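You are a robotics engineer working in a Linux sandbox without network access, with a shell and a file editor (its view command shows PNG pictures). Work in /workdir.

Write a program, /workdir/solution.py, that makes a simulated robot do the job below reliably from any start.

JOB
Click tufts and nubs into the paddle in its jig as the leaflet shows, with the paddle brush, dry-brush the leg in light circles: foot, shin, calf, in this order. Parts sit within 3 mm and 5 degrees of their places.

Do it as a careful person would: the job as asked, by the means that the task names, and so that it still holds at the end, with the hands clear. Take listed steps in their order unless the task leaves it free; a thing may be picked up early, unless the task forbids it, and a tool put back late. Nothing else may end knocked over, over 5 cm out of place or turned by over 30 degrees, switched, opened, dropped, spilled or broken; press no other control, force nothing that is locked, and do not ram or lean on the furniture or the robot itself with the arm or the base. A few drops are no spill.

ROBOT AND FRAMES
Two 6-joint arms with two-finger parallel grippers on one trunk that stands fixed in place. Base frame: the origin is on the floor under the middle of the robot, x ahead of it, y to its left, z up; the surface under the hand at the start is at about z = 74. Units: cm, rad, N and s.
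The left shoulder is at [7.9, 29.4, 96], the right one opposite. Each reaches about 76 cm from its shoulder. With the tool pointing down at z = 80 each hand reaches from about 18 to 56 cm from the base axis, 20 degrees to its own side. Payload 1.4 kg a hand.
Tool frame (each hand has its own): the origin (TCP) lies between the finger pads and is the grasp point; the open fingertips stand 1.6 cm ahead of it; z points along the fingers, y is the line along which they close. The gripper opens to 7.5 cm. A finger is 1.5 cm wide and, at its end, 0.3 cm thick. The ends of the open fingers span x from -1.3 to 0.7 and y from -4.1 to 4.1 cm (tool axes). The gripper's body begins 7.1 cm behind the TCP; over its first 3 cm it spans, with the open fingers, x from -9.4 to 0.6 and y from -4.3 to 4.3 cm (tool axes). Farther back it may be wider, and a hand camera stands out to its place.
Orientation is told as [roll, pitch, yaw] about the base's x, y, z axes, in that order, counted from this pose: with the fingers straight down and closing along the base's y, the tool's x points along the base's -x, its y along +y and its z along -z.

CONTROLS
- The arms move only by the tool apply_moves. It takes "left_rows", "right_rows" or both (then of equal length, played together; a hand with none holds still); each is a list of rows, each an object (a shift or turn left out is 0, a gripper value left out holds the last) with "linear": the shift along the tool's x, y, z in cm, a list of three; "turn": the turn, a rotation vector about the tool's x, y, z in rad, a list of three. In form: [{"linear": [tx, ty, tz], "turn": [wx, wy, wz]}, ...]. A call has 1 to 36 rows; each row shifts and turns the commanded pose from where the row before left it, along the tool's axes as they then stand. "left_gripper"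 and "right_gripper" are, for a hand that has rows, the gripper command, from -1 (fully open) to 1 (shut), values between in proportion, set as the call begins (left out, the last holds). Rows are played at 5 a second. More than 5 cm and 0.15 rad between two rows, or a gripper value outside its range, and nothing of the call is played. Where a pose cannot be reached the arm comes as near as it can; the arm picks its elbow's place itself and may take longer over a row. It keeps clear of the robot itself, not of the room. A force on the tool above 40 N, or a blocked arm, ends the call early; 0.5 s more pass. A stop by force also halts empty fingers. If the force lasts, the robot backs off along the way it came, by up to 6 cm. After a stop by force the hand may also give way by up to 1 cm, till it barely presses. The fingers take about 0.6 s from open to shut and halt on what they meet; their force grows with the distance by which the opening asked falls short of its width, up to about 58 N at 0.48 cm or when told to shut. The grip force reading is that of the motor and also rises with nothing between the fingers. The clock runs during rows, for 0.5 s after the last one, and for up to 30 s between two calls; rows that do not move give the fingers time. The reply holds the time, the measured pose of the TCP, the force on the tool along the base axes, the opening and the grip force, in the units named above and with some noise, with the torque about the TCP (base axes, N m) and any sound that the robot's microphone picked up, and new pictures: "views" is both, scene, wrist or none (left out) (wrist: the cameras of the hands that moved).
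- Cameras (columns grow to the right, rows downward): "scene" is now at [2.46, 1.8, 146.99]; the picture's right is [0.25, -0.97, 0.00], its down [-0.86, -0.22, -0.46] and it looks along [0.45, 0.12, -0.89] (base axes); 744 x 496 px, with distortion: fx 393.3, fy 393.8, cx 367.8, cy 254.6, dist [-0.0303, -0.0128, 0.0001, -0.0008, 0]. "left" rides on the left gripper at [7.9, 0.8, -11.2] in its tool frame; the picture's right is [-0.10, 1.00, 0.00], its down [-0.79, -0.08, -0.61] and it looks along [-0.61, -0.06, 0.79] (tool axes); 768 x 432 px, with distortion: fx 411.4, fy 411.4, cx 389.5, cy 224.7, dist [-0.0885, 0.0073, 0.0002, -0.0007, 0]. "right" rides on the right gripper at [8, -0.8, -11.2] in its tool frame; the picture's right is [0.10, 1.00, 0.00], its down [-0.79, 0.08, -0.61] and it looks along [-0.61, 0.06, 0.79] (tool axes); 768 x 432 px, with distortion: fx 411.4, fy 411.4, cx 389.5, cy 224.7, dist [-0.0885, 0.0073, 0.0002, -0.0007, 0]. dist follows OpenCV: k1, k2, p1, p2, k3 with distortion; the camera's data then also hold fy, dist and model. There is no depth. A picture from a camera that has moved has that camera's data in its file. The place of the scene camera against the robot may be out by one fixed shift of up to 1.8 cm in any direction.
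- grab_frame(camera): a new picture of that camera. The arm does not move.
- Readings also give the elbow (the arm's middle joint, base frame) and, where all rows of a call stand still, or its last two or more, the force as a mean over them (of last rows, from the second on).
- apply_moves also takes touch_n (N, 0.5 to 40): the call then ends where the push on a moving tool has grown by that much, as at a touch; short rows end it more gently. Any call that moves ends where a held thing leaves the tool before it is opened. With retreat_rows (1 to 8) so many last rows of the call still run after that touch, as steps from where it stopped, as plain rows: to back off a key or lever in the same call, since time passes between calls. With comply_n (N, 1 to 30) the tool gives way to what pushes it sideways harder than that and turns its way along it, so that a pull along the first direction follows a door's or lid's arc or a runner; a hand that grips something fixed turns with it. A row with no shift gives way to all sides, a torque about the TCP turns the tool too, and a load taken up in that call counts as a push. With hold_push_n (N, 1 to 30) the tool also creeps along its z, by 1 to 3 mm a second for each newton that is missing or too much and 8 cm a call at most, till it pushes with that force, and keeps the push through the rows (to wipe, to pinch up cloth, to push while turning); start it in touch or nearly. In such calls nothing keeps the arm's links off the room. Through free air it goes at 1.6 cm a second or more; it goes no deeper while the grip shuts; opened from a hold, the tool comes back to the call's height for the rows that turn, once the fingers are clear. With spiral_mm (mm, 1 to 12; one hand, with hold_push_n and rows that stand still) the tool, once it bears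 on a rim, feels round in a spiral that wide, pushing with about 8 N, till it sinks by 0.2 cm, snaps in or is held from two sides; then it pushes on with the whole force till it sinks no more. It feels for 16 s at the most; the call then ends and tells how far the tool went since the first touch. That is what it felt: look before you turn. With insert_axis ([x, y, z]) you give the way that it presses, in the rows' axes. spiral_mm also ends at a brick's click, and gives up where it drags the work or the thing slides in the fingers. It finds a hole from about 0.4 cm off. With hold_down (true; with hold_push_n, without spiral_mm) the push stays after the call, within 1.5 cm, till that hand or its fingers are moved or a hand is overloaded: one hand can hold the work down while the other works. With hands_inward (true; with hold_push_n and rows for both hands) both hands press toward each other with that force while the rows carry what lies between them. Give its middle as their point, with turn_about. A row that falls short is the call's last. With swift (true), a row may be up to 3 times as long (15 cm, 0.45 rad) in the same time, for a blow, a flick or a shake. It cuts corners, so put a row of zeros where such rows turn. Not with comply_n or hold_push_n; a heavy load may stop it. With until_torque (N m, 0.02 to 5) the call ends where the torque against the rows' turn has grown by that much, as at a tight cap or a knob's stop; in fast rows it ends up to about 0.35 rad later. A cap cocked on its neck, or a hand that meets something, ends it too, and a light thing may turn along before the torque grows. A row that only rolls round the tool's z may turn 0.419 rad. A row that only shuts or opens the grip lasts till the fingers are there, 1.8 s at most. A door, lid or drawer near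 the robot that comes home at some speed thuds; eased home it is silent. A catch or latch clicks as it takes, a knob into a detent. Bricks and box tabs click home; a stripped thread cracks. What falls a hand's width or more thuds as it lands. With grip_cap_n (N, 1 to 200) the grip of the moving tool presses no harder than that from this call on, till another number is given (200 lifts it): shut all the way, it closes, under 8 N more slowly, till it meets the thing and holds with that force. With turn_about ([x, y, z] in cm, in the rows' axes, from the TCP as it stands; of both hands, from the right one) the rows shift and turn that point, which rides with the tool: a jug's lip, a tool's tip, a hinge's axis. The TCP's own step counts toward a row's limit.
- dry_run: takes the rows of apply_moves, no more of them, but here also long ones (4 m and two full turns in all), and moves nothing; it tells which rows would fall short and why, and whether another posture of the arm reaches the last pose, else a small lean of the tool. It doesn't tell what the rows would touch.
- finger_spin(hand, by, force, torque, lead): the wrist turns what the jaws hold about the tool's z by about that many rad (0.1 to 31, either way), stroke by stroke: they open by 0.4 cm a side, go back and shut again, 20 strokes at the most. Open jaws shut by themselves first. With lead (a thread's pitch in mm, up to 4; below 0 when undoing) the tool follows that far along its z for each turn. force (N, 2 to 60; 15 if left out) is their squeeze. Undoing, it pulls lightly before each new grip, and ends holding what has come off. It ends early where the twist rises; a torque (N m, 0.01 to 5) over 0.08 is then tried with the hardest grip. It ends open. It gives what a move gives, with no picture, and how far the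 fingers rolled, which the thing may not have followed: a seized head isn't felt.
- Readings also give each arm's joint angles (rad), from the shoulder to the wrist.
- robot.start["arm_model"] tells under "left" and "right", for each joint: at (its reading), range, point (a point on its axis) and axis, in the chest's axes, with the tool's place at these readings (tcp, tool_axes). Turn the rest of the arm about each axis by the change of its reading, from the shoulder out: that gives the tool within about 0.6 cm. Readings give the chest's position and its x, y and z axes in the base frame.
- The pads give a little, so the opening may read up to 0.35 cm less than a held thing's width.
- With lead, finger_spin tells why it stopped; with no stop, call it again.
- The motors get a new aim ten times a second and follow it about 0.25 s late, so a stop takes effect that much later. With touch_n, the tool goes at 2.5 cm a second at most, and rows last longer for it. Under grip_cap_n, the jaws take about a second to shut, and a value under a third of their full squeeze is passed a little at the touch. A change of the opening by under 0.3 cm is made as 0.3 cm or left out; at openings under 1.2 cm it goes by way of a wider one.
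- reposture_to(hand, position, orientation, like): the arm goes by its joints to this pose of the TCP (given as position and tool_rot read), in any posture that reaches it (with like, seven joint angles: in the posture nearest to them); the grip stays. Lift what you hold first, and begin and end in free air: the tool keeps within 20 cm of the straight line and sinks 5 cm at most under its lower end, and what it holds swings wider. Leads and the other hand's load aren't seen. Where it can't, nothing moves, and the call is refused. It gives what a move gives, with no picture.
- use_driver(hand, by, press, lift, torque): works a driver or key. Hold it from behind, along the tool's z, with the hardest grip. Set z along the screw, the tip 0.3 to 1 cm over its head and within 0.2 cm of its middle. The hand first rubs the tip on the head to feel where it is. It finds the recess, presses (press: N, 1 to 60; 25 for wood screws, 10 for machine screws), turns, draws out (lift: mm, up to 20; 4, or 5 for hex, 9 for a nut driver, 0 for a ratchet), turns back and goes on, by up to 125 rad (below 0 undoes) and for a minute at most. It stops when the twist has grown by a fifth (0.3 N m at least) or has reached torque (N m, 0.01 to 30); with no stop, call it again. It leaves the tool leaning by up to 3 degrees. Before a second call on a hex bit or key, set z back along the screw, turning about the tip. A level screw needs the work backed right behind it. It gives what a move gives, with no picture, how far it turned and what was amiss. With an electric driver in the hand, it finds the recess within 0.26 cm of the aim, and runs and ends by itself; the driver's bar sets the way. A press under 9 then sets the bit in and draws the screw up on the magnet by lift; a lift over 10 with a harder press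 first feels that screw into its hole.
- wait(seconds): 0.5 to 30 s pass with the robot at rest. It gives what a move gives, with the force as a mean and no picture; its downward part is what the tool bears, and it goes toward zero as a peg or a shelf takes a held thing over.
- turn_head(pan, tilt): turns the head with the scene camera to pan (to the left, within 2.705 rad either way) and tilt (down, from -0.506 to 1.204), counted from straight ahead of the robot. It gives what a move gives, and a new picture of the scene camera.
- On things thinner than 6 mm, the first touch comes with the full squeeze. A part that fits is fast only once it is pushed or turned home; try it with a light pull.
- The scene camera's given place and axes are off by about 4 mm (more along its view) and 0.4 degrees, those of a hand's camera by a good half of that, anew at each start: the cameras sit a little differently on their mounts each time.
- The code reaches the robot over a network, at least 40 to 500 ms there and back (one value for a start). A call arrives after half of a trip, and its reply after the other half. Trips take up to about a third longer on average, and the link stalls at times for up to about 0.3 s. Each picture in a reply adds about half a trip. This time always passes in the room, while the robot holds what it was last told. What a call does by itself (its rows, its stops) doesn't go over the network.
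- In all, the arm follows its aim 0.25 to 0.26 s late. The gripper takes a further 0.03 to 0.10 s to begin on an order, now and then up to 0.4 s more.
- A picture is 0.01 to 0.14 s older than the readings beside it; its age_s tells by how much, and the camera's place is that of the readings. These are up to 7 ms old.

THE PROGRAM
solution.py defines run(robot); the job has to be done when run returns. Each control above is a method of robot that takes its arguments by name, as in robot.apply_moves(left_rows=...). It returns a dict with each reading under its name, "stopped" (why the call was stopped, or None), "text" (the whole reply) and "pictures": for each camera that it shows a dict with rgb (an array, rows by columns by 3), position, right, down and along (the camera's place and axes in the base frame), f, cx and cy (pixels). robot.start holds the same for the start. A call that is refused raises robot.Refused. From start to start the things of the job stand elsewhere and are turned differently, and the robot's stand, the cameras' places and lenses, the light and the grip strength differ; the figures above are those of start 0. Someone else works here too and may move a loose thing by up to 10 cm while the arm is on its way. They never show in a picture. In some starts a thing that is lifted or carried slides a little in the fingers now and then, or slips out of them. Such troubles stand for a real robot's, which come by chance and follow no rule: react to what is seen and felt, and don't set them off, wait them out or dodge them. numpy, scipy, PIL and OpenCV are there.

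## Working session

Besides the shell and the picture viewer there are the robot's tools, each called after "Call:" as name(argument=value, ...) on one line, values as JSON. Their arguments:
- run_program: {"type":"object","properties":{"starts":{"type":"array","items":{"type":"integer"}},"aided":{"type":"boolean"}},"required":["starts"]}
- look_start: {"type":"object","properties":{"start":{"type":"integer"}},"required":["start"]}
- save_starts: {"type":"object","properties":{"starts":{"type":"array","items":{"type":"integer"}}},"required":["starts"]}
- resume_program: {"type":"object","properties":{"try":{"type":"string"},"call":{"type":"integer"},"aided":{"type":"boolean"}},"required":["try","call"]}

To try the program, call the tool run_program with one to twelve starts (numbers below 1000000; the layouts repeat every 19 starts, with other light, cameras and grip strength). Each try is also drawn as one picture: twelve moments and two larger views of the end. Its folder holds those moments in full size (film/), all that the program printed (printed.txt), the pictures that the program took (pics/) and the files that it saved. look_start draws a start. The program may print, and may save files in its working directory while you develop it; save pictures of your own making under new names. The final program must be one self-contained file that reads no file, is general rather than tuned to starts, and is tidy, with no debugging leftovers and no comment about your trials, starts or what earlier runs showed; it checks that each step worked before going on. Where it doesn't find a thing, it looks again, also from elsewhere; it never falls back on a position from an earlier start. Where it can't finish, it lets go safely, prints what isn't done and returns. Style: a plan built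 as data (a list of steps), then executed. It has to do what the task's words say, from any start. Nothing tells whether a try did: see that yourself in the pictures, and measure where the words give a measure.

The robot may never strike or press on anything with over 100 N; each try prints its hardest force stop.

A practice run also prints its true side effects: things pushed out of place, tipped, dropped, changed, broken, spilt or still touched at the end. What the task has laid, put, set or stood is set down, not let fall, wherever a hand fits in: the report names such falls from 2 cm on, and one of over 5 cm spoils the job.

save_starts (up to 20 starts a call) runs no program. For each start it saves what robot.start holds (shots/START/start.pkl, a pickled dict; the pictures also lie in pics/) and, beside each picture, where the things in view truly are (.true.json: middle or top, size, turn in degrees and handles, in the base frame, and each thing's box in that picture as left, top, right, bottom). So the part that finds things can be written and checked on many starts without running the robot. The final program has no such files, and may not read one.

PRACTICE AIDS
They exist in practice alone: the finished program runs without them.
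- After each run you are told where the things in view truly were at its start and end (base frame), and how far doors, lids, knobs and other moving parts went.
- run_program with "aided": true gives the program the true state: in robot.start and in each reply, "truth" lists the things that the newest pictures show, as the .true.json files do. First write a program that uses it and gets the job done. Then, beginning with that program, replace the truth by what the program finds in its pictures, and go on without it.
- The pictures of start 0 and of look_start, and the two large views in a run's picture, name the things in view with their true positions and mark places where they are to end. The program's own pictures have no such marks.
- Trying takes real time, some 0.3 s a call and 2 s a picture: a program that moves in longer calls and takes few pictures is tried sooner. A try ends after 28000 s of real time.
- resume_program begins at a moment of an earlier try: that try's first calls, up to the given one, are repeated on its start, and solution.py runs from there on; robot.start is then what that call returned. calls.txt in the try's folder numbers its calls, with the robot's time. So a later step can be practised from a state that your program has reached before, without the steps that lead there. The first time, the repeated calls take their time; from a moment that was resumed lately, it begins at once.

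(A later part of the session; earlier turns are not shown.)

```bash
cd /workdir; cat dev/p5_assembly.py dev/p6_brush.py
```

```text
# ---------------------------------------------------------------- clicking the parts in

CARRY_Z = 83.3    # a carried part's foot clears the fitted tufts at this height
TOUCH = 10        # a push that the joints' friction doesn't explain


def grip_on(kind, heading, tilt, depth=1.0, beyond=0.0):
    """The tool's pose in the frame of an upright part, with the fingertips so deep below its top
    and so far beyond its axis."""
    axes = tool_axes(heading, tilt)
    return pose(UP * (HEIGHT[kind] - depth) - axes @ (FINGERTIP + (beyond, 0, 0)), axes)


def least_tilt(arm, place, aside=0.0):
    """The hand leans outward the more, the farther it has to reach."""
    for tilt in np.arange(0.28, 0.8, 0.03):
        goal = pose(place) @ grip_on("pale", arm.bearing(place) + aside, tilt)
        if arm.reaches(raised(goal, 3)):
            return tilt
    return 9.0


def finger_room(points, parts):
    """The least gap between some points of the fingers and some upright parts."""
    room = 9.0
    for part in parts:
        local = apply(inverse(part.frame), points)
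        beside, above = norm(local[:, :2], axis=1) - WIDTH[part.kind] / 2, local[:, 2] - HEIGHT[part.kind]
        room = min(room, np.maximum(beside, above).min())
    return room


def seat(bench, hole):
    """The pose of a part that is home in a hole."""
    return bench.paddle.frame @ pose((*HOLES[hole], -PEG))


def choose_part(bench, kind, hole):
    """The part, arm and tilt for a hole, such that the hands need lean little for the whole kind."""
    parts = [p for p in bench.parts if p.kind == kind and p.holder is None]
    holes = [h for k, h in LEAFLET if k == kind and h not in bench.filled]
    at_parts, at_holes = (np.array([[least_tilt(arm, frame[:3, 3]) for arm in bench.arms] for frame in frames])
                          for frames in ([p.frame for p in parts], [seat(bench, h) for h in holes]))
    tilts = np.maximum(at_holes[:, None], at_parts)
    costs = tilts + [0.06 * (arm is not (bench.viewer or bench.left)) for arm in bench.arms]
    row = holes.index(hole)
    column = dict(zip(*linear_sum_assignment(costs.min(2) ** 6)))[row]
    side = costs[row, column].argmin()
    if tilts[row, column, side] > 1:
        raise Failed("the part is out of reach")
    return parts[column], bench.arms[side], tilts[row, column, side]


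def way_in(bench, arm, kind, hole, tilt):
    """The heading and the grip that leave the fingers most room between the fitted parts."""
    home = pose(seat(bench, hole)[:3, 3])
    near = [part for part in bench.filled.values() if norm(part.frame[:3, 3] - home[:3, 3]) < 3.5]
    fingers = hand_points(WIDTH[kind] + 0.2)
    fingers = fingers[fingers[:, 2] > -1.4]
    options = []
    for aside in np.arange(-1.25, 1.26, 0.125):
        heading = arm.bearing(home[:3, 3]) + aside
        if aside == 0 or arm.reaches(raised(home @ grip_on(kind, heading, tilt), 2)):
            for depth, beyond in product((1.0, 1.2) if kind == "nub" else (0.8, 1.0), (-0.35, -0.15, 0.1, 0.3)):
                room = finger_room(apply(home @ grip_on(kind, heading, tilt, depth, beyond), fingers), near)
                merit = min(3 * room, room + 0.4, 0.9) + 0.3 * depth - 0.15 * abs(aside) - 0.2 * abs(beyond - 0.1)
                options.append((merit, heading, (tilt, depth, beyond)))
    return max(options)[1:]


def must_look(bench, arm):
    if not bench.look(arm):
        arm.rise(2).play(views="wrist")
        if not bench.look(arm):
            raise Failed("the hand camera doesn't find the board")


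def hover(bench, arm, place, heights, aside=0.0):
    """Looks at a place from some heights. The camera looks ahead, so the hand stays short of it."""
    park(bench, bench.other(arm))
    heading = arm.bearing(place) + aside
    for height in heights:
        spot = (*place[:2], PLATE_Z) + rot(UP * heading) @ (-height, 0, height)
        goal = pose(spot) @ grip_on("pale", heading, min(least_tilt(arm, spot, aside), 0.8))
        arm.to(goal, 0.8).pause().play(WIDE, views="wrist")
        must_look(bench, arm)


def survey(bench, side):
    """Looks at the rack from above, to learn how far an arm's readings are off."""
    hover(bench, getattr(bench, side), (0, -15 if side == "left" else -20), (11, 8))


def pick(bench, arm, part, goal, width, wander=0.06):
    """Grips a part with the tool at a goal and queues its lifting. Between the closing
    fingers the part may wander by about so much."""
    above = raised(goal, CARRY_Z - part.frame[2, 3])
    if bench.viewer is not arm:
        park(bench, bench.other(arm))
        arm.to(above).pause().play(views="wrist")
        must_look(bench, arm)
    arm.to(above, 0.8).to(raised(goal, 2.3), 0.3).pause().play(width + 1.6, views="wrist")
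    must_look(bench, arm)
    fit = bench.fit_part(part, level(2 * wander, 0), 6)
    if fit.support < 0.3:
        raise Failed("the part is not where it was")
    goal = pose(gap(part.frame, fit.frame)[:3]) @ goal
    part.put(fit.frame)
    for attempt in range(4):
        arm.nudge(goal).play(views="wrist")
        must_look(bench, arm)
        if norm(arm.miss(goal) @ goal[:3, :3] * (1, 0.7, 0.8)) < 0.16 + 0.04 * attempt:
            break
    arm.pause(2).play(0, views="wrist")
    must_look(bench, arm)
    if abs(arm.opening + 0.2 - width) > 0.4:
        raise Failed("the fingers missed the part")
    part.put(bench.fit_part(part, (np.array([wander, wander, 0.01]), wander / 2), 50 * wander).frame, arm)
    arm.rise(1, 0.12).rise(CARRY_Z - part.frame[2, 3] - 0.5).pause()


def check_held(bench, part):
    """Looks whether the part has slid in the fingers."""
    arm = part.holder
    if arm.opening < EMPTY:
        raise Failed("the part slipped out")
    lever = part.frame[:3, 3] - apply(arm.frame, FINGERTIP - (0, 0, 0.5))
    sight = part.frame[:3, 3] - arm.camera[:3, 3]
    across = arm.frame[:3, 1]
    upward = np.cross(sight, across) / norm(sight)
    axes = np.array([upward, across, np.cross(upward, across)]).T
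    fit = bench.fit_part(part, (np.array([0.1, 0.05, 0.005]), np.array([0.02, 0.005, 0.02]), axes, lever), 9)
    if fit.support > (0.33 if part.kind == "nub" else 0.5):
        part.put(fit.frame, arm)


def lower_peg(bench, part, home, rim):
    """Guides the held part's peg into a hole with its rim at some height; home() is the tool's
    pose once it is in. Where the peg lands on the rim, the next aim allows for how it drifted.
    Where it lands too soon, the part has slid along the camera's line of sight."""
    arm, foot = part.holder, UP * PEG / 2

    def lower(height, aside, pace=0.15):
        """Returns how far beside the hole the peg then is."""
        arm.nudge(pose(aside + UP * height) @ home(), apply(part.offset, foot), pace).play(views="wrist")
        must_look(bench, arm)
        if height > PEG:
            check_held(bench, part)
        return -arm.miss(home(), apply(part.offset, foot)) * (1, 1, 0)

    arm.to(raised(home(), CARRY_Z - rim + PEG), 0.8).pause().to(raised(home(), 3.4), 0.25).pause().play(views="wrist")
    must_look(bench, arm)
    check_held(bench, part)
    drift = np.zeros(3)
    for farther in (0, 0, 0.15, -0.15, 0.3):
        aside = -0.7 * drift - farther * arm.frame[:3, 0] * (1, 1, 0)
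        lower(1.7, aside)
        for attempt, height in enumerate((1.25, 1.15, 1.1, 1.05, 1.05, 1.05)):
            start = lower(height, aside)
            if norm(start - aside) < 0.08 + 0.015 * attempt or arm.push > TOUCH:
                break
        if arm.push < TOUCH:
            drift = lower(-0.2, aside, 0.07) - start
        above = apply(part.frame, PART[part.kind][0].points)[:, 2].min() - rim
        if above < -0.18:
            return
        if above > 0.2 and arm.push > TOUCH:
            sight = part.frame[:3, 3] - arm.camera[:3, 3]
            part.put(pose(sight * (0.1 - min(above, 0.5)) / sight[2]) @ part.frame, arm)
    raise Failed("the peg doesn't find its hole")


def over_hole(bench, part, hole, heading):
    """The tool pose that holds the part upright in its seat."""
    axis = part.offset[:3, 2]
    axes = tool_axes(heading, np.arctan2(-axis[0], -axis[2]))
    axes = rot(np.cross(axes @ axis, UP)) @ axes
    return pose(seat(bench, hole)[:3, 3] - axes @ part.offset[:3, 3], axes)


def press_down(bench, arm, clicks):
    """Presses, harder and with a wiggle if need be, till so many parts have clicked; then eases off."""
    at_rest = arm.read
    for force, wiggle in ((14, 0), (5, 3), (4, 5)):
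        if bench.link.clicks < clicks:
            arm.press(-UP * np.clip(30 - arm.push, 0, force), 0.08)
            for way in np.array([(1, 0, 0), (-2, 0, 0), (1, 1, 0), (0, -2, 0), (0, 1, 0)])[:5 * wiggle]:
                arm.press(wiggle * way, 0.3)
            arm.pause().play()
    arm.queue(at_rest, 0.3).play()


def insert(bench, kind, hole):
    """Takes a part from the rack and presses it into its hole."""
    part, arm, tilt = choose_part(bench, kind, hole)
    heading, grip = way_in(bench, arm, kind, hole, tilt)
    place = part.frame[:3, 3]
    try:
        pick(bench, arm, part, pose(place) @ grip_on(kind, arm.bearing(place), *grip), WIDTH[kind])
        lower_peg(bench, part, lambda: over_hole(bench, part, hole, heading), FACE_Z)
        press_down(bench, arm, len(bench.filled) + 1)
    except Failed:
        if bench.link.clicks <= len(bench.filled):
            part.astray = True
            raise
    note_fitted(bench, part, hole)
    arm.play(WIDTH[kind] + 0.3)
    arm.rise(1.5, 0.15).rise(4).play()


def note_fitted(bench, part, hole):
    part.put(seat(bench, hole), bench.paddle)
    bench.filled[hole] = part


def press_home(bench, hole):
    """Presses on top of a part that stands in its hole, with the corner of the shut fingers."""
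    part, corner = bench.filled[hole], FINGERTIP + (0.55, 0, 0)
    place = part.frame[:3, 3]
    arm = min(bench.arms, key=lambda a: least_tilt(a, place))
    axes = tool_axes(arm.bearing(place), least_tilt(arm, place))

    def goal(height):
        return pose(apply(part.frame, UP * (HEIGHT[part.kind] + height)) - axes @ corner, axes)

    hover(bench, arm, place, [6])
    if bench.fit_part(part, (0.1, 0.02), 3).support < 0.4:
        del bench.filled[hole]
        part.lose()
        raise Failed(f"no part stands in the {hole} hole")
    arm.to(goal(2), 0.4).pause().play(0, views="wrist")
    for height in (0.8, 0.5, -0.3):
        must_look(bench, arm)
        arm.nudge(goal(height), corner, 0.1).play(views="wrist")
    press_down(bench, arm, bench.link.clicks + 1)
    arm.rise(4).play()


def click_in(bench, kind, hole):
    """Clicks a part into a hole, and any that has come out of an earlier one."""
    if not bench.in_jig:
        put_back(bench)
    for kind, hole in LEAFLET[:LEAFLET.index((kind, hole)) + 1]:
        for part in [p for p in bench.parts if p.astray and hole not in bench.filled]:
            stand_up(bench, part)
            if part.kind == kind and norm(gap(part.frame, seat(bench, hole))[:3]) < 0.5:
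                note_fitted(bench, part, hole)
        if hole not in bench.filled:
            insert(bench, kind, hole)
    newest_first = list(bench.filled)[::-1]
    for hole in newest_first[:1] + newest_first:
        if bench.link.clicks < len(bench.filled):
            press_home(bench, hole)
    if bench.link.clicks < len(bench.filled):
        raise Failed("a part doesn't click home")
# ---------------------------------------------------------------- handling the brush

HANDLE_Z = -0.8                       # the handle's middle, from the paddle's face
ROUND_HANDLE = 5.0                    # the opening with which a hand comes to the handle
FACE_DOWN = rot([np.pi, 0, 0])

# Tool poses in the paddle's frame, the way from which the hand comes, and the opening it reads.
# The back grip leans far, so the soft wrist cushions the bristles and doesn't dig them in.
Grip = namedtuple("Grip", "tool way width")
FACE_GRIP = Grip(pose((-15.0, 0, HANDLE_Z), tool_axes(0, 0.4)), UP, 2.34)
BACK_GRIP = Grip(pose((-13.5, 0, HANDLE_Z), FACE_DOWN @ tool_axes(np.pi, -0.75)), -UP, 2.34)
NECK_GRIP = Grip(pose((-7.3, 0, HANDLE_Z), rot([-np.pi / 2, 0, 0])), np.array([0, -1, 0]), 1.5)


def holding(brush, grip, distance=0.0):
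    """The tool's pose for a grip on the brush at a pose, or so far short of it."""
    return brush @ pose(grip.way * distance) @ grip.tool


def meeting_place(bench, grip):
    """The brush's pose at which the hands pass it to each other: flat, or hanging for the back grip."""
    axes = rot(UP * -0.6) @ rot([-0.25, 0, 0]) @ rot([0, 1.8 * (grip is BACK_GRIP), 0])
    return bench.right.base @ pose(bench.right.pivots[0] + (34, 38, 6.5), axes) @ pose(-NECK_GRIP.tool[:3, 3])


def carry(bench, frame, pace=0.6):
    """Queues a move of the held brush to a pose."""
    return bench.paddle.holder.to(frame @ inverse(bench.paddle.offset), pace)


def find_brush(bench, arm, reaches=(45, 9), freedom=(0.5, 0.03)):
    """Corrects from a hand's picture where the brush is; False if it isn't seen."""
    bench.view, bench.viewer = bench.link.view(arm.side), arm
    brush = bench.paddle
    solids = bench.brush_solids(arm.camera[:3, 3])
    hands = bench.other(arm).fingers + arm.fingers
    middle = start = brush.frame @ pose((-10, 0, HANDLE_Z))
    for reach in reaches:
        fit = bench.fit(placed(solids, middle @ inverse(start)), middle, freedom, reach, front=hands)
        middle = fit.frame
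    if fit.support > 0.5:
        brush.put(middle @ inverse(start) @ brush.frame, brush.holder)
    return fit.support > 0.5


def close_on_handle(bench, arm, grip):
    """Grips the handle; then the hand that held it before lets go."""
    brush, giver = bench.paddle, bench.paddle.holder
    arm.pause(2).play(0)
    if abs(arm.opening - grip.width) > 0.35:
        raise Failed(f"the {arm.side} hand missed the handle")
    along_pads = gap(pose(), inverse(arm.frame) @ holding(brush.frame, grip)) * (1, 0, 1, 0, 1, 0)
    brush.put(arm.frame @ moved(pose(), along_pads) @ inverse(grip.tool), arm)
    brush.astray, bench.grip = False, grip
    if giver:
        giver.play(ROUND_HANDLE)


def take_brush(bench):
    """Takes the brush up from where it lies, as deep between the fingers as there is room."""
    arm, brush = bench.left, bench.paddle

    def goal():
        relief = Relief(scenery(bench, brush))
        tools = [raised(brush.frame @ FACE_GRIP.tool, height) for height in np.arange(0, 1.5, 0.1)]
        return next((tool for tool in tools if relief.clears(raised(tool, -0.1), ROUND_HANDLE)), tools[-1])

    if brush.astray:
        find_stray_brush(bench)
    if brush.frame[2, 2] < 0.7 or not arm.reaches(goal()):
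        raise Failed("the brush lies so that the hand can't take it")
    park(bench, bench.right)
    for height, pace in ((8, 0.8), (3, 0.4)):
        arm.to(raised(goal(), height), pace).pause().play(ROUND_HANDLE, views="wrist")
        must_look(bench, arm)
        if brush.astray:
            find_brush(bench, arm, (21, 6))
    arm.nudge(goal()).play(views="wrist")
    bench.look(arm)
    close_on_handle(bench, arm, FACE_GRIP)
    arm.rise(2, 0.15).rise(3).pause().play(views="wrist")
    bench.look(arm)
    find_brush(bench, arm, (12, 6))


def take_over(bench, arm, grip, distance):
    """A hand comes from a distance to the brush, as its camera shows it, and takes it from the other."""
    brush = bench.paddle
    arm.to(holding(brush.frame, grip, distance), 0.5).pause().play(ROUND_HANDLE, views="wrist")
    if not find_brush(bench, arm):
        raise Failed(f"the {arm.side} hand's camera doesn't find the brush")
    for _ in range(3):
        arm.nudge(holding(brush.frame, grip), pace=0.3).play(views="wrist")
        find_brush(bench, arm, (9,))
        if norm(arm.miss(holding(brush.frame, grip))) < 0.4:
            break
    close_on_handle(bench, arm, grip)


def hold_brush(bench, grip):
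    """Gets the brush into the left hand with a grip. To turn it over, the right hand takes it
    by its neck and swings it round for the left to grip anew."""
    left, right, brush = bench.left, bench.right, bench.paddle
    if not brush.holder:
        take_brush(bench)
    if bench.grip is grip:
        return
    if brush.holder is left:
        old = bench.grip
        if old is BACK_GRIP:
            hold_over_foot(bench)
        left.rise(8, 0.8)
        carry(bench, meeting_place(bench, old)).pause().play()
        right.to(holding(brush.frame, NECK_GRIP, 16))
        take_over(bench, right, NECK_GRIP, 6)
        left.to(holding(brush.frame, old, 4), 0.4).pause()
    left.to(holding(meeting_place(bench, FACE_GRIP) @ pose((-10, 0, 0)), FACE_GRIP, 3), 0.7).play(ROUND_HANDLE)
    carry(bench, meeting_place(bench, grip)).pause().play()
    find_brush(bench, left)
    take_over(bench, left, grip, 4)
    right.to(holding(brush.frame, NECK_GRIP, 5), 0.4).to(holding(brush.frame, NECK_GRIP, 16)).play()
    park(bench, right)
    if grip is BACK_GRIP:
        hold_over_foot(bench)


def lies_in_jig(brush):
    change = gap(IN_JIG, brush.frame)
    return norm(change[:3]) < 0.55 and norm(change[3:5]) < 0.06


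def put_back(bench):
    """Lays the brush into its jig. Low down it hides the jig, so the last bit goes by the readings."""
    arm, brush = bench.left, bench.paddle
    hold_brush(bench, FACE_GRIP)
    for height in (10, 4):
        carry(bench, raised(IN_JIG, height)).pause().play(views="wrist")
        must_look(bench, arm)
        find_brush(bench, arm, (21, 6))
    for height in (1.5, -0.1):
        arm.nudge(raised(IN_JIG, height) @ inverse(brush.offset), brush.offset[:3, 3]).play()
    brush.put(IN_JIG)
    brush.lose()
    arm.play(ROUND_HANDLE)
    arm.rise(5).to(holding(IN_JIG @ pose((9, 0, 0)), FACE_GRIP, 11), 0.7).pause().play(views="wrist")
    must_look(bench, arm)
    if not (find_brush(bench, arm, (21, 6)) and lies_in_jig(brush)):
        raise Failed("the brush doesn't lie flat in its jig")
    brush.put(IN_JIG)
    brush.astray = False
```

```bash
cd /workdir; cat dev/p7_leg.py dev/p8_mishaps.py dev/p9_plan.py
```

```text
# ---------------------------------------------------------------- brushing the leg

BRISTLES = np.array([0.5, 0, HEIGHT["pale"] - PEG])    # the middle of their ends, in the paddle's frame
CIRCLE = 5.6                                           # the label asks for over 4 cm across
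LIGHT_FORCES = (2.5, 3.0, 3.0, 3.5, 3.5)               # round after round; the label allows 8 N


def fit_leg(bench, leg, reaches):
    """Corrects where the leg lies, and how the hand stands above it, from the newest picture."""
    arm = bench.viewer
    tool, shown = arm.frame, pose()
    for reach in reaches:
        fit = bench.fit(placed(LEG, shown @ leg), tool, (1, 0.04), reach, front=bench.layers()[2], spacing=6.0)
        shown = fit.frame @ inverse(tool) @ shown
    if fit.support > 0.65:
        seen = shown @ leg
        bench.leg = pose((*seen[:2, 3], SKIN_Z), rot(UP * heading_of(seen[:3, 0])))
        arm.correct(bench.leg @ inverse(seen) @ tool)
    return fit.support > 0.65


def look_at_leg(bench):
    arm = bench.left
    bench.view, bench.viewer = bench.link.view(arm.side), arm
    return fit_leg(bench, bench.leg, (12, 6)) or fit_leg(bench, bench.leg, (33, 12, 6))


def speckle(bench, patch):
    """How speckled a patch is in the newest hand picture; bare skin is smooth."""
    steps = np.arange(-1.2, 1.3, 0.2)
    grid = np.stack(np.meshgrid(steps, steps, [0]), -1)[:, :, 0] + PATCHES[patch]
    light = bench.view.sample(bench.view.project(apply(inverse(bench.viewer.camera) @ bench.leg, grid)))[..., 0]
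    return np.percentile(np.abs(np.diff(light)), 85) / light.mean()


def brushing(bench, patch, height, aside=(0, 0)):
    """The brush's pose with its bristles level, so high above a patch and so far beside it."""
    spot = apply(bench.leg, PATCHES[patch])
    axes = rot(UP * (bench.left.bearing(spot) - 1.05)) @ FACE_DOWN
    return pose(spot + UP * height + axes @ ((*aside, 0) - BRISTLES), axes)


def find_leg(bench):
    for view, board in overviews(bench):
        bench.leg = leg_in(view, board)
        if bench.leg is not None:
            return


def hold_over_foot(bench):
    """The way between the leg and the hands' meeting place leads through here."""
    carry(bench, brushing(bench, "foot", 14, (5, 0)), 0.8).play()


def inspect(bench, patch):
    """Holds the brush aside to look at a patch; True if it is flaky."""
    for attempt in range(3):
        if attempt:
            find_leg(bench)
        carry(bench, brushing(bench, patch, 7 + 2 * attempt, (10, 6))).pause().play(views="wrist")
        if look_at_leg(bench):
            return speckle(bench, patch) > 0.06
    raise Failed("the hand camera doesn't find the leg")


def touch_skin(bench, start, sag):
    """Lowers the brush till the skin holds it back, and so learns how it is pitched in the hand."""
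    arm, brush = bench.left, bench.paddle
    for height in np.arange(2.0, -4.1, -0.5):
        arm.step_to(arm.joints_for(raised(start, height) @ inverse(brush.offset))[0] + sag)
        arm.pause().play()
        reached = apply(brush.frame, BRISTLES)[2] - SKIN_Z
        if reached - height > 0.45:
            lever = np.cross(arm.frame[:3, 1], apply(brush.frame, BRISTLES) - arm.frame[:3, 3])[2]
            brush.offset = pose(axes=rot([0, -reached / lever, 0])) @ brush.offset
            return
    raise Failed("the bristles don't meet the skin")


def brush_patch(bench, patch):
    """Brushes a patch in circles till its flakes are gone."""
    arm, brush = bench.left, bench.paddle

    def on_circle(angle, height=0.0):
        return pose(rot(UP * angle)[:, 0] * CIRCLE / 2) @ brushing(bench, patch, height)

    hold_brush(bench, BACK_GRIP)
    inspect(bench, patch)
    for force in LIGHT_FORCES:
        carry(bench, on_circle(0, 5)).pause()
        carry(bench, on_circle(0, 3), 0.3).pause().play(views="wrist")
        if not look_at_leg(bench):
            arm.rise(4)
            inspect(bench, patch)
            continue
        sag = arm.aim - arm.joints
        touch_skin(bench, on_circle(0), sag)
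        for angle in np.linspace(0, 8 * np.pi, 72):
            push = force * (0.5 * rot(UP * angle)[:, 1] - UP)
            arm.step_to(arm.joints_for(on_circle(angle) @ inverse(brush.offset))[0] + sag
                        + arm.strain(push, apply(brush.offset, BRISTLES)))
        arm.play()
        arm.rise(5)
        if not inspect(bench, patch):
            return
    raise Failed("the flakes don't come off")




# ---------------------------------------------------------------- after a mishap

TILTS = (-0.6, -0.45, -0.3, -0.15, 0.1, 0.3, 0.45, 0.55, 0.65, 0.75)
MOST_LEAN = 0.6       # a part that leans no more than this gets its peg into a socket
CELLS = [(x, y) for x in (-10.55, -3.05) for y in (-25.25, -19.75, -14.25)]   # between the sockets
SURROUNDS = [Solid("table", box((-40, 10), (-39, 51), [TABLE_Z]), "board", 0),
             Solid("leaflet", box((10.5, 30), (-60, 60), [110]), "card", 0)]


class Relief:
    """The heights of some solids as a map. Away from the board, clutter is assumed."""
    PITCH, CORNER, SHAPE = 0.15, (-45, -60), np.array([500, 850])

    def __init__(self, solids):
        self.heights = np.full(self.SHAPE, TABLE_Z + 9, np.float32)
        for solid in sorted(SURROUNDS + solids, key=lambda s: s.points[:, 2].max()):
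            cv2.fillConvexPoly(self.heights, cv2.convexHull(self.cells(solid.points)[:, ::-1].copy()),
                               float(solid.points[:, 2].max()))

    def cells(self, points):
        return np.clip((points[:, :2] - self.CORNER) / self.PITCH, 0, self.SHAPE - 1).astype(np.int32)

    def gaps(self, points):
        return points[:, 2] - self.heights[tuple(self.cells(points).T)]

    def clears(self, tool, opening):
        return self.gaps(apply(tool, hand_points(opening))).min() > 0


def scenery(bench, without, eye=UP * 200):
    """The solids of all that is known to lie on the table, but for one thing."""
    loose = [part for part in bench.parts if not part.holder and part is not without]
    brush = bench.brush_solids(eye) if bench.in_jig and without is not bench.paddle else []
    return [PLANK] + placed(LEG, bench.leg) + BOARD + bench.part_solids(loose, eye) + brush


def sightings(bench, view, camera, thing, colour, radius):
    """The likeliest places for a thing: blobs of its colour that the known things don't explain."""
    eye, known = camera[:3, 3], scenery(bench, thing, camera[:3, 3])
    relief, owners = Relief(known), view.paint(placed(known, inverse(camera)))[0]
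    seen, expected = tone(view.rgb), tone([COLOUR[s.colour] for s in known + [PLANK]])[owners]
    seen -= np.median((seen - expected)[owners < len(known)], axis=0)
    evidence = np.maximum(0, np.minimum(unlike(seen - expected), 0.6) - unlike(seen - tone(COLOUR[colour])))
    size = 0.7 * radius * view.focal[0] / norm(eye - thing.frame[:3, 3])
    blobs = cv2.GaussianBlur(evidence, (0, 0), size) - cv2.GaussianBlur(evidence, (0, 0), 2.5 * size)
    found = []
    for _ in range(30):
        _, strength, _, pixel = cv2.minMaxLoc(blobs)
        cv2.circle(blobs, pixel, int(4 * size), 0, -1)
        ray = camera[:3, :3] @ view.rays(pixel)
        points = eye + np.outer((np.arange(FACE_Z + 4, TABLE_Z, -0.05) - eye[2]) / min(ray[2], -0.05), ray)
        for place in points[np.abs(relief.gaps(points) - 0.8) < 0.04][-1:]:
            found.append((strength / (20 + norm(place - thing.frame[:3, 3])), place))
    return [place for _, place in sorted(found, key=lambda entry: -entry[0])]


def free_seats(bench, part):
    """Where a part's foot can go: in the rack's free sockets, and in the paddle's free holes."""
    seats = [(x, y, PLATE_Z - PEG) for x, y in SOCKETS] + [seat(bench, hole)[:3, 3] for hole in HOLES]
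    others = np.array([other.frame[:3, 3] for other in bench.parts if other is not part])
    return [np.array(place) for place in seats if norm(others - place, axis=1).min() > 1]


def lying(kind, middle, heading):
    """The pose of a part on its side, with its head toward a heading."""
    return pose(middle, rot(UP * heading) @ rot([0, np.pi / 2, 0])) @ pose(-UP * HEIGHT[kind] / 2)


def guesses_for(bench, part):
    """Fits of a stray part to the newest hand picture: on its side, on its peg, or in a seat."""
    fits = []
    for place in sightings(bench, bench.view, bench.viewer.camera, part, part.kind, 0.9)[:2]:
        for guess in [lying(part.kind, place, turn * np.pi / 8) for turn in range(16)] + [pose(place - 0.8 * UP)]:
            part.put(guess)
            fits.append(bench.fit_part(part, (np.array([0.4, 0.4, 0.03]), np.array([0.03, 0.03, 0.2])), 27))
        for free in [free for free in free_seats(bench, part) if norm(free - place) < 5]:
            part.put(pose(free))
            fits.append(bench.fit_part(part, level(0.05, 0)))
    return [fit for fit in fits if fit.support > 0.5]


def seated(bench, part, frame):
    return frame[2, 2] > 0.95 and any(norm(frame[:3, 3] - free) < 0.3 for free in free_seats(bench, part))


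def find_part(bench, part):
    """Takes a hand camera to where the head camera shows something like the part, and to where
    it was. A second look from the side tells between the poses that fit the first."""
    view, board = next(overviews(bench))
    last = part.frame
    hints = [hint for hint in sightings(bench, view, inverse(board), part, part.kind, 0.9)
             if apply(inverse(bench.leg), hint)[1] < -20]
    for hint in hints[:1] + [last[:3, 3]] + hints[1:3]:
        arm = min(bench.arms, key=lambda a: norm(hint - apply(a.base, a.pivots[0])))
        toward = np.clip(hint[:2], (-15, -28), (0, 0))
        part.put(pose(hint))
        hover(bench, arm, toward, [5])
        fits, options = guesses_for(bench, part), []
        hover(bench, arm, toward, [5], 0.7 if arm is bench.right else -0.7)
        for fit in fits:
            part.put(fit.frame)
            second = bench.fit_part(part, level(0.05, 0.03), 3)
            options.append((fit.support + second.support + 0.2 * seated(bench, part, fit.frame), second.frame))
        merit, frame = max(options, key=lambda option: option[0], default=(0, None))
        if merit > 1.2:
            return part.put(frame)
    part.put(last)
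    raise Failed("the part is not to be seen")


def stray_grip(kind, frame, quarter, tilt):
    """The tool's pose on a part at some pose, and the width between the fingers. They close across
    the part, or on one that lies, from end to end if they are turned by an odd number of quarters."""
    axes, lies = tool_axes(heading_of(frame[:3, 2]) + quarter * np.pi / 2, tilt), abs(frame[2, 2]) < 0.7
    along, width = (HEIGHT[kind] / 2, HEIGHT[kind]) if lies and quarter % 2 else (HEIGHT[kind] - 1, WIDTH[kind])
    below = lies * (WIDTH[kind] / 2 - 0.25 - max(0.6 * np.sin(tilt), -0.8 * np.sin(tilt)))
    return pose(apply(frame, UP * along) - UP * below - axes @ FINGERTIP, axes), width


def can_go(arm, relief, tool, width):
    return relief.clears(tool, width + 1.6) and arm.reaches(tool) and arm.reaches(raised(tool, 6))


def stands(bench, relief, arm, part):
    """The ways in which an arm can come to a free socket: the foot's place and the tool's axes."""
    sockets = sorted((free for free in free_seats(bench, part) if free[2] < PLATE_Z),
                     key=lambda free: abs(norm(free - apply(arm.base, arm.pivots[0])) - 42))
    tools = [(socket, pose(socket) @ grip_on(part.kind, arm.bearing(socket) + aside, tilt))
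             for aside, socket, tilt in product((0, 0.7, -0.7, 1.4, -1.4), sockets[:3], TILTS)]
    return [(socket, tool[:3, :3]) for socket, tool in tools if can_go(arm, relief, tool, WIDTH[part.kind])]


def best_stand(ways, axis):
    """The least lean of a part whose axis is given in the tool's frame, and the way that has it."""
    leans = [max(angle_between(axes @ axis, UP), 0.2) for _, axes in ways]
    return (min(leans), ways[np.argmin(leans)]) if ways else (np.pi, None)


def stow(bench, part, socket, axes):
    """Sets the held part's peg into a socket and draws the part upright in a light grip."""
    arm = part.holder

    def home():
        middle = socket + UP * (PEG / 2 + 0.8 * norm((axes @ part.offset[:3, 2])[:2]))
        return pose(middle - axes @ apply(part.offset, UP * PEG / 2), axes)

    lower_peg(bench, part, home, PLATE_Z)
    lean = part.frame[:3, 2] * (1, 1, 0)
    part.put(pose(socket))
    try:
        arm.pause(5).shift(-lean * (HEIGHT[part.kind] - 1), 0.04).pause().play(0, grip_cap_n=3)
    finally:
        arm.play(WIDTH[part.kind] + 1.2, grip_cap_n=200)
    arm.rise(2, 0.15).rise(5).play()


def lay_down(bench, relief, part, takers):
    """Lays the held part on the rack, turned so that one of some arms can lean far toward its peg."""
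    arm, kind = part.holder, part.kind
    for tilt, turn, cell in product(TILTS[:4], sorted(np.arange(-3, 3.1, 0.25), key=abs), CELLS):
        frame, *nearly = (lying(kind, (*cell, PLATE_Z + WIDTH[kind] / 2), heading_of(part.frame[:3, 2]) + turn + off)
                          for off in (0, -0.15, 0.15))
        axes = rot(UP * turn) @ arm.frame[:3, :3]
        tool = pose(apply(frame, UP * 1.6) - axes @ apply(part.offset, UP * 1.6), axes)
        if can_go(arm, relief, raised(tool, 0.3), arm.opening) and any(
                all(can_go(taker, relief, *stray_grip(kind, near, 0, tilt)) for near in nearly) for taker in takers):
            break
    else:
        raise Failed("there is no place for the part")
    arm.to(raised(tool, 6), 0.6).pause().to(raised(tool, 2.5), 0.3).pause().play(views="wrist")
    for height in (1, 0):
        must_look(bench, arm)
        arm.nudge(raised(tool, height)).play(views="wrist")
    part.put(frame)
    arm.play(arm.opening + 1.2)
    arm.rise(2, 0.15).rise(5).play()


def stand_up(bench, part):
    """Gets a stray part to stand in a socket. A hand takes it leaning one way and sets it in
    leaning the other; where there is no room for that, it first lays the part down elsewhere."""
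    for _ in range(6):
        if not part.holder:
            find_part(bench, part)
            if seated(bench, part, part.frame):
                part.astray = False
                return
        relief = Relief(scenery(bench, part))
        ways = {arm: stands(bench, relief, arm, part) for arm in bench.arms}
        if not part.holder:
            options = []
            for arm, quarter, tilt in product(bench.arms, range(4), TILTS):
                tool, width = stray_grip(part.kind, part.frame, quarter, tilt)
                if can_go(arm, relief, tool, width):
                    lean = best_stand(ways[arm], part.frame[:3, 2] @ tool[:3, :3])[0]
                    options.append(((lean if lean < MOST_LEAN else width) + 0.1 * abs(tilt - 0.2), arm, tool, width))
            if not options:
                raise Failed("no hand gets at the part")
            _, arm, tool, width = min(options, key=lambda option: option[0])
            park(bench, bench.other(arm))
            arm.to(raised(tool, 8), 0.7).pause().play(views="wrist")
            must_look(bench, arm)
            pick(bench, arm, part, tool, width, 0.2)
        lean, way = best_stand(ways[part.holder], part.offset[:3, 2])
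        if lean < MOST_LEAN + 0.15:
            stow(bench, part, *way)
        else:
            lay_down(bench, relief, part, [arm for arm in bench.arms if ways[arm]])
    raise Failed("the part doesn't stand in a socket")


def find_stray_brush(bench):
    """Finds the brush with the head camera, then more closely with the left hand's."""
    arm, brush = bench.left, bench.paddle
    for view, board in overviews(bench):
        camera, last, fits = inverse(board), brush.frame, []
        for place, heading, side in product(sightings(bench, view, camera, brush, "wood", 3.5)[:3],
                                            np.arange(0, 2 * np.pi, np.pi / 16), (np.eye(3), FACE_DOWN)):
            brush.put(pose((*place[:2], FACE_Z), rot(UP * heading) @ side))
            solids, frame = placed(bench.brush_solids(camera[:3, 3]), inverse(brush.frame)), board @ brush.frame
            fits.append(view.fit(solids, frame, leeway(*level(2, 0.1), board[:3, :3]), 30, spacing=2.0))
        best = max(fits, key=lambda fit: fit.support, default=None)
        if best:
            brush.put(camera @ best.frame)
            hover(bench, arm, apply(brush.frame, (-3, 0, 0)), [10])
            if find_brush(bench, arm, (45, 12, 6), (1, 0.1)):
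                return
        brush.put(last)
        clear_hands(bench)


def recover(bench):
    """Takes stock: notes what has left the hands, takes them clear and finds the board anew."""
    for thing in bench.parts + [bench.paddle]:
        if thing.holder in bench.arms and thing.holder.opening < EMPTY:
            thing.lose()
    holders = [thing.holder for thing in bench.parts + [bench.paddle]]
    for arm in sorted(bench.arms, key=lambda a: a in holders):
        if arm not in holders:
            arm.play(arm.opening + 1)
        if arm.frame[2, 3] < CARRY_Z + 5:
            arm.rise(2, 0.15).rise(5).play()
        elif arm not in holders and norm(gap(bench.left.frame, bench.right.frame)[:3]) < 20:
            arm.shift(-8 * arm.frame[:3, 2]).play()
        park(bench, arm)
    next(overviews(bench))


def let_go(bench):
    """Sets down what the hands still hold, on the rack if nothing better works, and clears them."""
    with suppress(Failed):
        recover(bench)
        if bench.paddle.holder:
            put_back(bench)
    for thing in [t for t in bench.parts + [bench.paddle] if t.holder in bench.arms]:
        arm = thing.holder
        with suppress(Failed):
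            arm.rise(5).shift((*CELLS[1], 0) - thing.frame[:3, 3] * (1, 1, 0)).play()
            arm.rise(PLATE_Z - thing.frame[2, 3], 0.2).play(touch_n=8)
        with suppress(Failed):
            arm.play(ROUND_HANDLE)
    with suppress(Failed):
        clear_hands(bench)


# ---------------------------------------------------------------- the plan

ATTEMPTS = 4
PLAN = (
    [("find the board", find_board, ()), ("find the leg", find_leg, ())]
    + [(f"check the {side} hand against the board", survey, (side,)) for side in ("right", "left")]
    + [(f"click a {kind} part into the {hole} hole", click_in, (kind, hole)) for kind, hole in LEAFLET]
    + [("see where the leg lies now", find_leg, ()),
       ("take the brush", hold_brush, (FACE_GRIP,)),
       ("turn the bristles down", hold_brush, (BACK_GRIP,))]
    + [(f"brush the {patch}", brush_patch, (patch,)) for patch in ("foot", "shin", "calf")]
    + [("turn the bristles up", hold_brush, (FACE_GRIP,)),
       ("put the brush back", put_back, ()),
       ("take the hands away", clear_hands, ())]
)


def carry_out(bench, title, step, arguments):
    """Does a step, anew after a mishap; False if it can't be done."""
    for attempt in range(ATTEMPTS):
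        try:
            if attempt:
                recover(bench)
            step(bench, *arguments)
            return True
        except Failed as mishap:
            print(f"Mishap while trying to {title}: {mishap}.")
    return False


def run(robot):
    bench = Bench(robot)
    for index, entry in enumerate(PLAN):
        if not carry_out(bench, *entry):
            let_go(bench)
            print("Not done: " + "; ".join(title for title, _, _ in PLAN[index:]) + ".")
            return
    print("Done.")
```

```bash
cd /workdir; for f in build.sh z_debug.py r0.py e8.py e9.py e10.py k.py replay.py ed.py; do echo "#### $f"; cat dev/$f; done; ls runs | tail -20
```

```text
#### build.sh
#!/bin/bash
# build.sh [extra dev files...]  -> solution.py ; "final" for no debug tail
cd /workdir
cat dev/p[0-9]_*.py > solution.py
if [ "$1" != final ]; then cat dev/z_debug.py "$@" >> solution.py; fi
python3 -c "exec(open('solution.py').read())" && wc -l solution.py
mkdir -p old; cp solution.py old/sol_$(date +%H%M%S).py
#### z_debug.py


# ======== DEV ONLY
import pickle, traceback, time, io, sys
np.set_printoptions(precision=2, suppress=True, linewidth=200, formatter={'float': lambda x: '%.2f' % x})
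_LOG = []; _OUT = []; _B = []
def note(*a): _OUT.append(' '.join(str(round(x, 2)) if isinstance(x, float) else str(x) for x in a))
def _wrap(owner, name, after=None, before=None):
    d = globals() if owner is None else None
    if d is not None and name not in d: return
    f = d[name] if d is not None else getattr(owner, name)
    def g(*a, **k):
        pre = before(*a, **k) if before else None
        r = f(*a, **k)
        if after: after(r, pre, *a, **k)
        return r
    if d is not None: d[name] = g
    else: setattr(owner, name, g)
def _strip(r):
    return {**r, 'pictures': {c: {k: v for k, v in p.items() if k != 'rgb'} for c, p in r['pictures'].items()}}
_N = [0]
def _call(r, pre, link, control, **k):
    _LOG.append((control, k, _strip(r))); _N[0] += len(r['pictures'])
    sides = [s for s in ('left', 'right') if s + '_rows' in k]
    extra = [l for l in r['text'].split('\n') if not l.startswith(('left_', 'right_', 'chest', 'head', 'clock', 'left joints', 'right joints')) and l not in ('done', 'taken', 'moved')]
    note('  #%d p%d t%.1f' % (len(_LOG) - 1, _N[0], r['clock']), control if not sides else '', *['%s%d open %.2f F%s' % (s[0].upper(), len(k[s + '_rows']), r[s + '_opening'], r[s + '_ft_force']) for s in sides], ' | '.join(extra)[:300])
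_wrap(Link, '__call__', _call)
_wrap(Arm, 'correct', before=lambda a, seen: note('      fix', apply(seen, FINGERTIP) - apply(a.frame, FINGERTIP), np.degrees(gap(a.frame, seen)[3:]), 'tip', apply(seen, FINGERTIP), 'sup', _S[0]))
_S = [0]
def _fit(r, pre, *a, **k): _S[0] = r.support
_wrap(View, 'fit', _fit)
_wrap(Arm, 'miss', lambda r, pre, a, *x: 'miss' in _OUT[-1] or note('      miss', r))
_wrap(Bench, 'look', lambda r, pre, b, a: r or note('      LOOK FAILED', _S[0]))
_wrap(Bench, '__init__', lambda r, pre, b, robot: _B.append(b))
_wrap(Bench, 'fit_part', lambda r, pre, b, p, *x: sys._getframe(2).f_code.co_name in ('find_part', 'guesses_for') or note('      part', p.kind, r.support, gap(p.frame, r.frame) * [1, 1, 1, 57, 57, 57], 'paddle', gap(IN_JIG, b.paddle.frame)[[0, 1, 5]] * [1, 1, 57]))
_wrap(None, 'pick', before=lambda b, a, p, g, *x: note('PICK', a.side, p.kind, p.frame[:3, 3], np.array([heading_of(-g[:3, 0]) - a.bearing(g[:3, 3]), -np.arcsin(g[2, 0]), *x])))
_wrap(None, 'lower_peg', before=lambda b, p, home, rim: note('INSERT', rim, home()[:3, 3], np.array([heading_of(-home()[:3, 0]) - p.holder.bearing(home()[:3, 3]), -np.arcsin(home()[2, 0])])))
for _n in ('press_home', 'stow', 'lay_down', 'recover', 'let_go', 'find_part', 'find_stray_brush', 'take_brush', 'take_over'): _wrap(None, _n, before=lambda *a, n=_n: note(n.upper()))
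_wrap(None, 'sightings', lambda r, *a: note('      SIGHT', *r))
_wrap(None, 'find_part', lambda r, pre, b, p: note('      FOUND', apply(p.frame, UP * HEIGHT[p.kind] / 2), p.frame[:3, 2]))
_print = print
def print(*a): note('PRINT', *a); _print(*a)
def _step(title, f):
    def g(b, *a):
        note('==', title); return f(b, *a)
    return g
_run = run
def run(robot):
    global PLAN
    PLAN = [(t, _step(t, f), a) for t, f, a in PLAN]
    _LOG.append(('start', {}, _strip(robot.start))); _N[0] = 2
    try: _run(robot)
    except Exception:
        note(traceback.format_exc()); print(traceback.format_exc()[-600:])
    finally:
        if type(robot).__name__ != 'Replay':
            pickle.dump(_LOG, open('log.pkl', 'wb')); open('notes.txt', 'w').write('\n'.join(_OUT) + '\n')
#### r0.py

def tr(b):
    T=b.link.reply.get('truth',[])
    for t in T:
        if t['name']=='paddle brush':
            F=inverse(b.left.base)@b.paddle.frame; d=np.subtract(t['centre'],t['handles'][0])
            note('      TRUTH',t['centre'],t['tilt'],t['foot_top_z'],'dir',d/norm(d),'mine',apply(b.paddle.frame,(-7.0,0,-.8)),round(float(np.degrees(angle_between(F[:3,2],UP))),1),F[:3,0]); break
def assume(b):
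    b.parts=[Thing(k,pose()) for k,h in LEAFLET]
    for p,(k,h) in zip(b.parts,LEAFLET): p.put(seat(b,h),b.paddle); b.filled[h]=p
def _fb(r,pre,b,a,*x): note('      BRUSH',r,_S[0],gap(pose((-10,0,0)),inverse(pre)@b.paddle.frame@pose((-10,0,0)))*[1,1,1,57,57,57]); tr(b)
_wrap(None,'find_brush',_fb,lambda b,*x:b.paddle.frame)
_wrap(None,'close_on_handle',lambda r,pre,b,a,g:note('      GRIP',gap(g.tool,inverse(b.paddle.offset))*[1,1,1,57,57,57]),lambda b,*x:tr(b))
#### e8.py

def _fl(r,pre,b,p): note('      FLAKY',p,float(r)*100,[round(float(_speckle(b,q))*100,1) for q in PATCHES]); tr(b)
_speckle=speckle
_wrap(None,'speckle',_fl)
_wrap(None,'touch_skin',lambda r,pre,b,s,sag:(note('      TOUCH pitch',np.degrees(gap(pre,b.paddle.offset)[4]),'total',gap(BACK_GRIP.tool,inverse(b.paddle.offset))*[1,1,1,57,57,57],'sag',np.round(sag*1000)),tr(b)),lambda b,*x:b.paddle.offset)
#### e9.py

PLAN=PLAN[:1]+[("assume",assume,())]+PLAN[1:4]+PLAN[17:]
#### e10.py

# experiment: let each part fall once; skip the first press of the second part
_lp = lower_peg; _dropped = set()
def lower_peg(b, p, home, rim):
    if rim == FACE_Z and len(b.filled) not in _dropped:
        _dropped.add(len(b.filled)); a = p.holder; g = np.random.default_rng(int(b.link.reply['clock'] * 10))
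        a.play(); w = np.r_[g.normal(size=2), 0]; a.queue(moved(a.command, np.r_[w / norm(w) * 2, g.normal(size=2) * 0.2, 0])).play()
        a.shift(w / norm(w) * 2, 0.15).play(4); a.pause(2).play(0); raise Failed('test drop')
    return _lp(b, p, home, rim)
_pd = press_down; _skipped = []
def press_down(b, a, c):
    if c == 2 and not _skipped: _skipped.append(1); return
    return _pd(b, a, c)
def _truth(r, pre, b, p):
    m = apply(inverse(b.viewer.base) @ p.frame, UP * HEIGHT[p.kind] / 2)
    T = [t for t in b.link.reply.get('truth', []) if 'tuft' in t['name'] or 'nub' in t['name']]
    if T: t = min(T, key=lambda t: norm(t['centre'] - m)); note('      TRUE', t['name'], t['centre'] - m, t.get('tilt'))
_wrap(None, 'find_part', _truth)
PLAN = PLAN[:4] + [PLAN[4], PLAN[8], PLAN[7]] + PLAN[-1:]
LEAFLET = [LEAFLET[i] for i in (0, 4, 3, 1, 2, 5, 6, 7, 8, 9, 10, 11)]
#### k.py
"""key events of a run: k.py RUN [from [to]] ; -v adds part fits/misses/forces"""
import sys,re
v='-v' in sys.argv; A=[a for a in sys.argv[1:] if a!='-v']; lo=int(A[1]) if len(A)>1 else 0; hi=int(A[2]) if len(A)>2 else 9999; n=0; out=''
for l in open(f'/workdir/runs/{A[0]}/notes.txt'):
    s=l.strip(); m=re.match(r'#(\d+) p\d+ t\S+ +(.*)',s)
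    if m: n=int(m[1])
    if not lo<=n<=hi: continue
    if m:
        if v or 'heard' in s or ('reach' in s and 'reach' not in out[-130:]): out+='\n#%d %s'%(n,m[2].replace('open ','o')[:110])
    elif s.startswith('fix'):
        if v and 'tip' not in out[out.rfind('\n'):]: out+=' '+re.sub(r'fix (\[.*?\]) \[.*?\]',r'fix\1',s)
    elif s.startswith(('miss','part')):
        if v: out+=' '+re.sub(r' paddle.*','',s)
    elif s.startswith('SIGHT'): out+=' S'+''.join(re.findall(r'\[.*?\]',s)[:2])
    elif s.startswith(('PRINT','==','PICK','INSERT','STOW','LAY','FIND','PRESS','TAKE','LET')): out+='\n%d %s'%(n,re.sub('Mishap while trying to .*?:','',s)[:130])
    else: out+=' '+s[:150]
print(re.sub(r'(?<![\d.])0\.','.',out))
#### replay.py
"""load(run) -> log with pictures; replay(run, upto) -> (namespace, bench) state just after call #upto was processed (old code of that run)."""
import pickle, glob, json, numpy as np, sys, time
from PIL import Image
class Lazy(dict):
    def __missing__(s,k):
        if k!='rgb': raise KeyError(k)
        return np.array(Image.open(s['file']).convert('RGB'))
def load(run):
    d=f'/workdir/runs/{run}'; L=pickle.load(open(d+'/log.pkl','rb'))
    F={c:sorted(glob.glob(f'{d}/pics/*_{c}.png')) for c in ('left','right','scene')}
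    for c,k,r in L:
        for cam in r['pictures']: r['pictures'][cam]=Lazy(r['pictures'][cam],file=F[cam].pop(0) if F[cam] else None)
    return L
class Stop(BaseException): pass
class Replay:
    class Refused(Exception): pass
    def __init__(s,L,upto,hook=None): s.L,s.i,s.upto,s.start,s.hook=L,0,upto,L[0][2],hook
    def __getattr__(s,n):
        def f(**k):
            if s.hook: s.hook(s.i)
            if s.i>=min(s.upto,len(s.L)-1): raise Stop
            s.i+=1; return s.L[s.i][2]
        return f
def replay(run,upto=9999,code=None,hook=None):
    G={}; exec(compile(open(code or f'/workdir/runs/{run}/solution.py').read(),code or f'/workdir/runs/{run}/solution.py','exec'),G)
    R=Replay(load(run),upto,hook and (lambda i:hook(i,G)))
    try: G['run'](R); hook and hook(R.i,G)
    except Stop: pass
    return G,G['_B'][0]
def draw(G,b,solids=None,s=2,crop=(140,0,640,300)):
    import cv2
    v=b.view; scene=G['placed'](solids or sum(b.layers(),[]),G['inverse'](b.viewer.camera))
    o=v.outline(scene,4,'board'); t,c=v.edges(o,2)
    im=cv2.resize(v.rgb,None,fx=s,fy=s,interpolation=cv2.INTER_CUBIC)
    for p,q,k in zip(o.pixels,t,c):
        cv2.circle(im,tuple(np.round((p+.5)*s-.5).astype(int).tolist()),1,(0,255,0) if k and np.linalg.norm(p-q)<1.5 else (255,0,0),-1)
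    return im[int(crop[1]*s):int(crop[3]*s),int(crop[0]*s):int(crop[2]*s)][::-1,::-1]
def sheet(ims,cols=2,out='/workdir/v/a.png'):
    while len(ims)%cols: ims=ims+[ims[0]*0]
    Image.fromarray(np.vstack([np.hstack(ims[i:i+cols]) for i in range(0,len(ims),cols)])).save(out)
if __name__=='__main__':   # replay.py cols scale crop|full run:call,call ...
    cols,sc=int(sys.argv[1]),float(sys.argv[2]); crop=(0,0,768,432) if sys.argv[3]=='full' else tuple(map(int,sys.argv[3].split(','))); ims=[]
    for a in sys.argv[4:]:
        run,c=a.split(':'); c=list(map(int,c.split(',')))
        replay(run,max(c),hook=lambda i,G: i in c and ims.append(draw(G,G['_B'][0],None,sc,crop)))
    sheet(ims,cols)
#### ed.py
def sub(path,old,new):
    t=open('/workdir/dev/'+path).read(); assert t.count(old)==1,(t.count(old),old[:60]); open('/workdir/dev/'+path,'w').write(t.replace(old,new))
def between(path,a,b,new):
    t=open('/workdir/dev/'+path).read(); assert t.count(a)==1,(t.count(a),a); i=t.index(a); j=t.index(b,i+len(a)) if b else len(t); open('/workdir/dev/'+path,'w').write(t[:i]+new+t[j:])
016_start105
016_start106
016_start107
016_start108
016_start109
016_start110
016_start111
017_start0
017_start1
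017_start2
017_start8
018_start0
018_start1
018_start2
018_start8
019_start10
019_start14
019_start16
019_start3
019_start7
```

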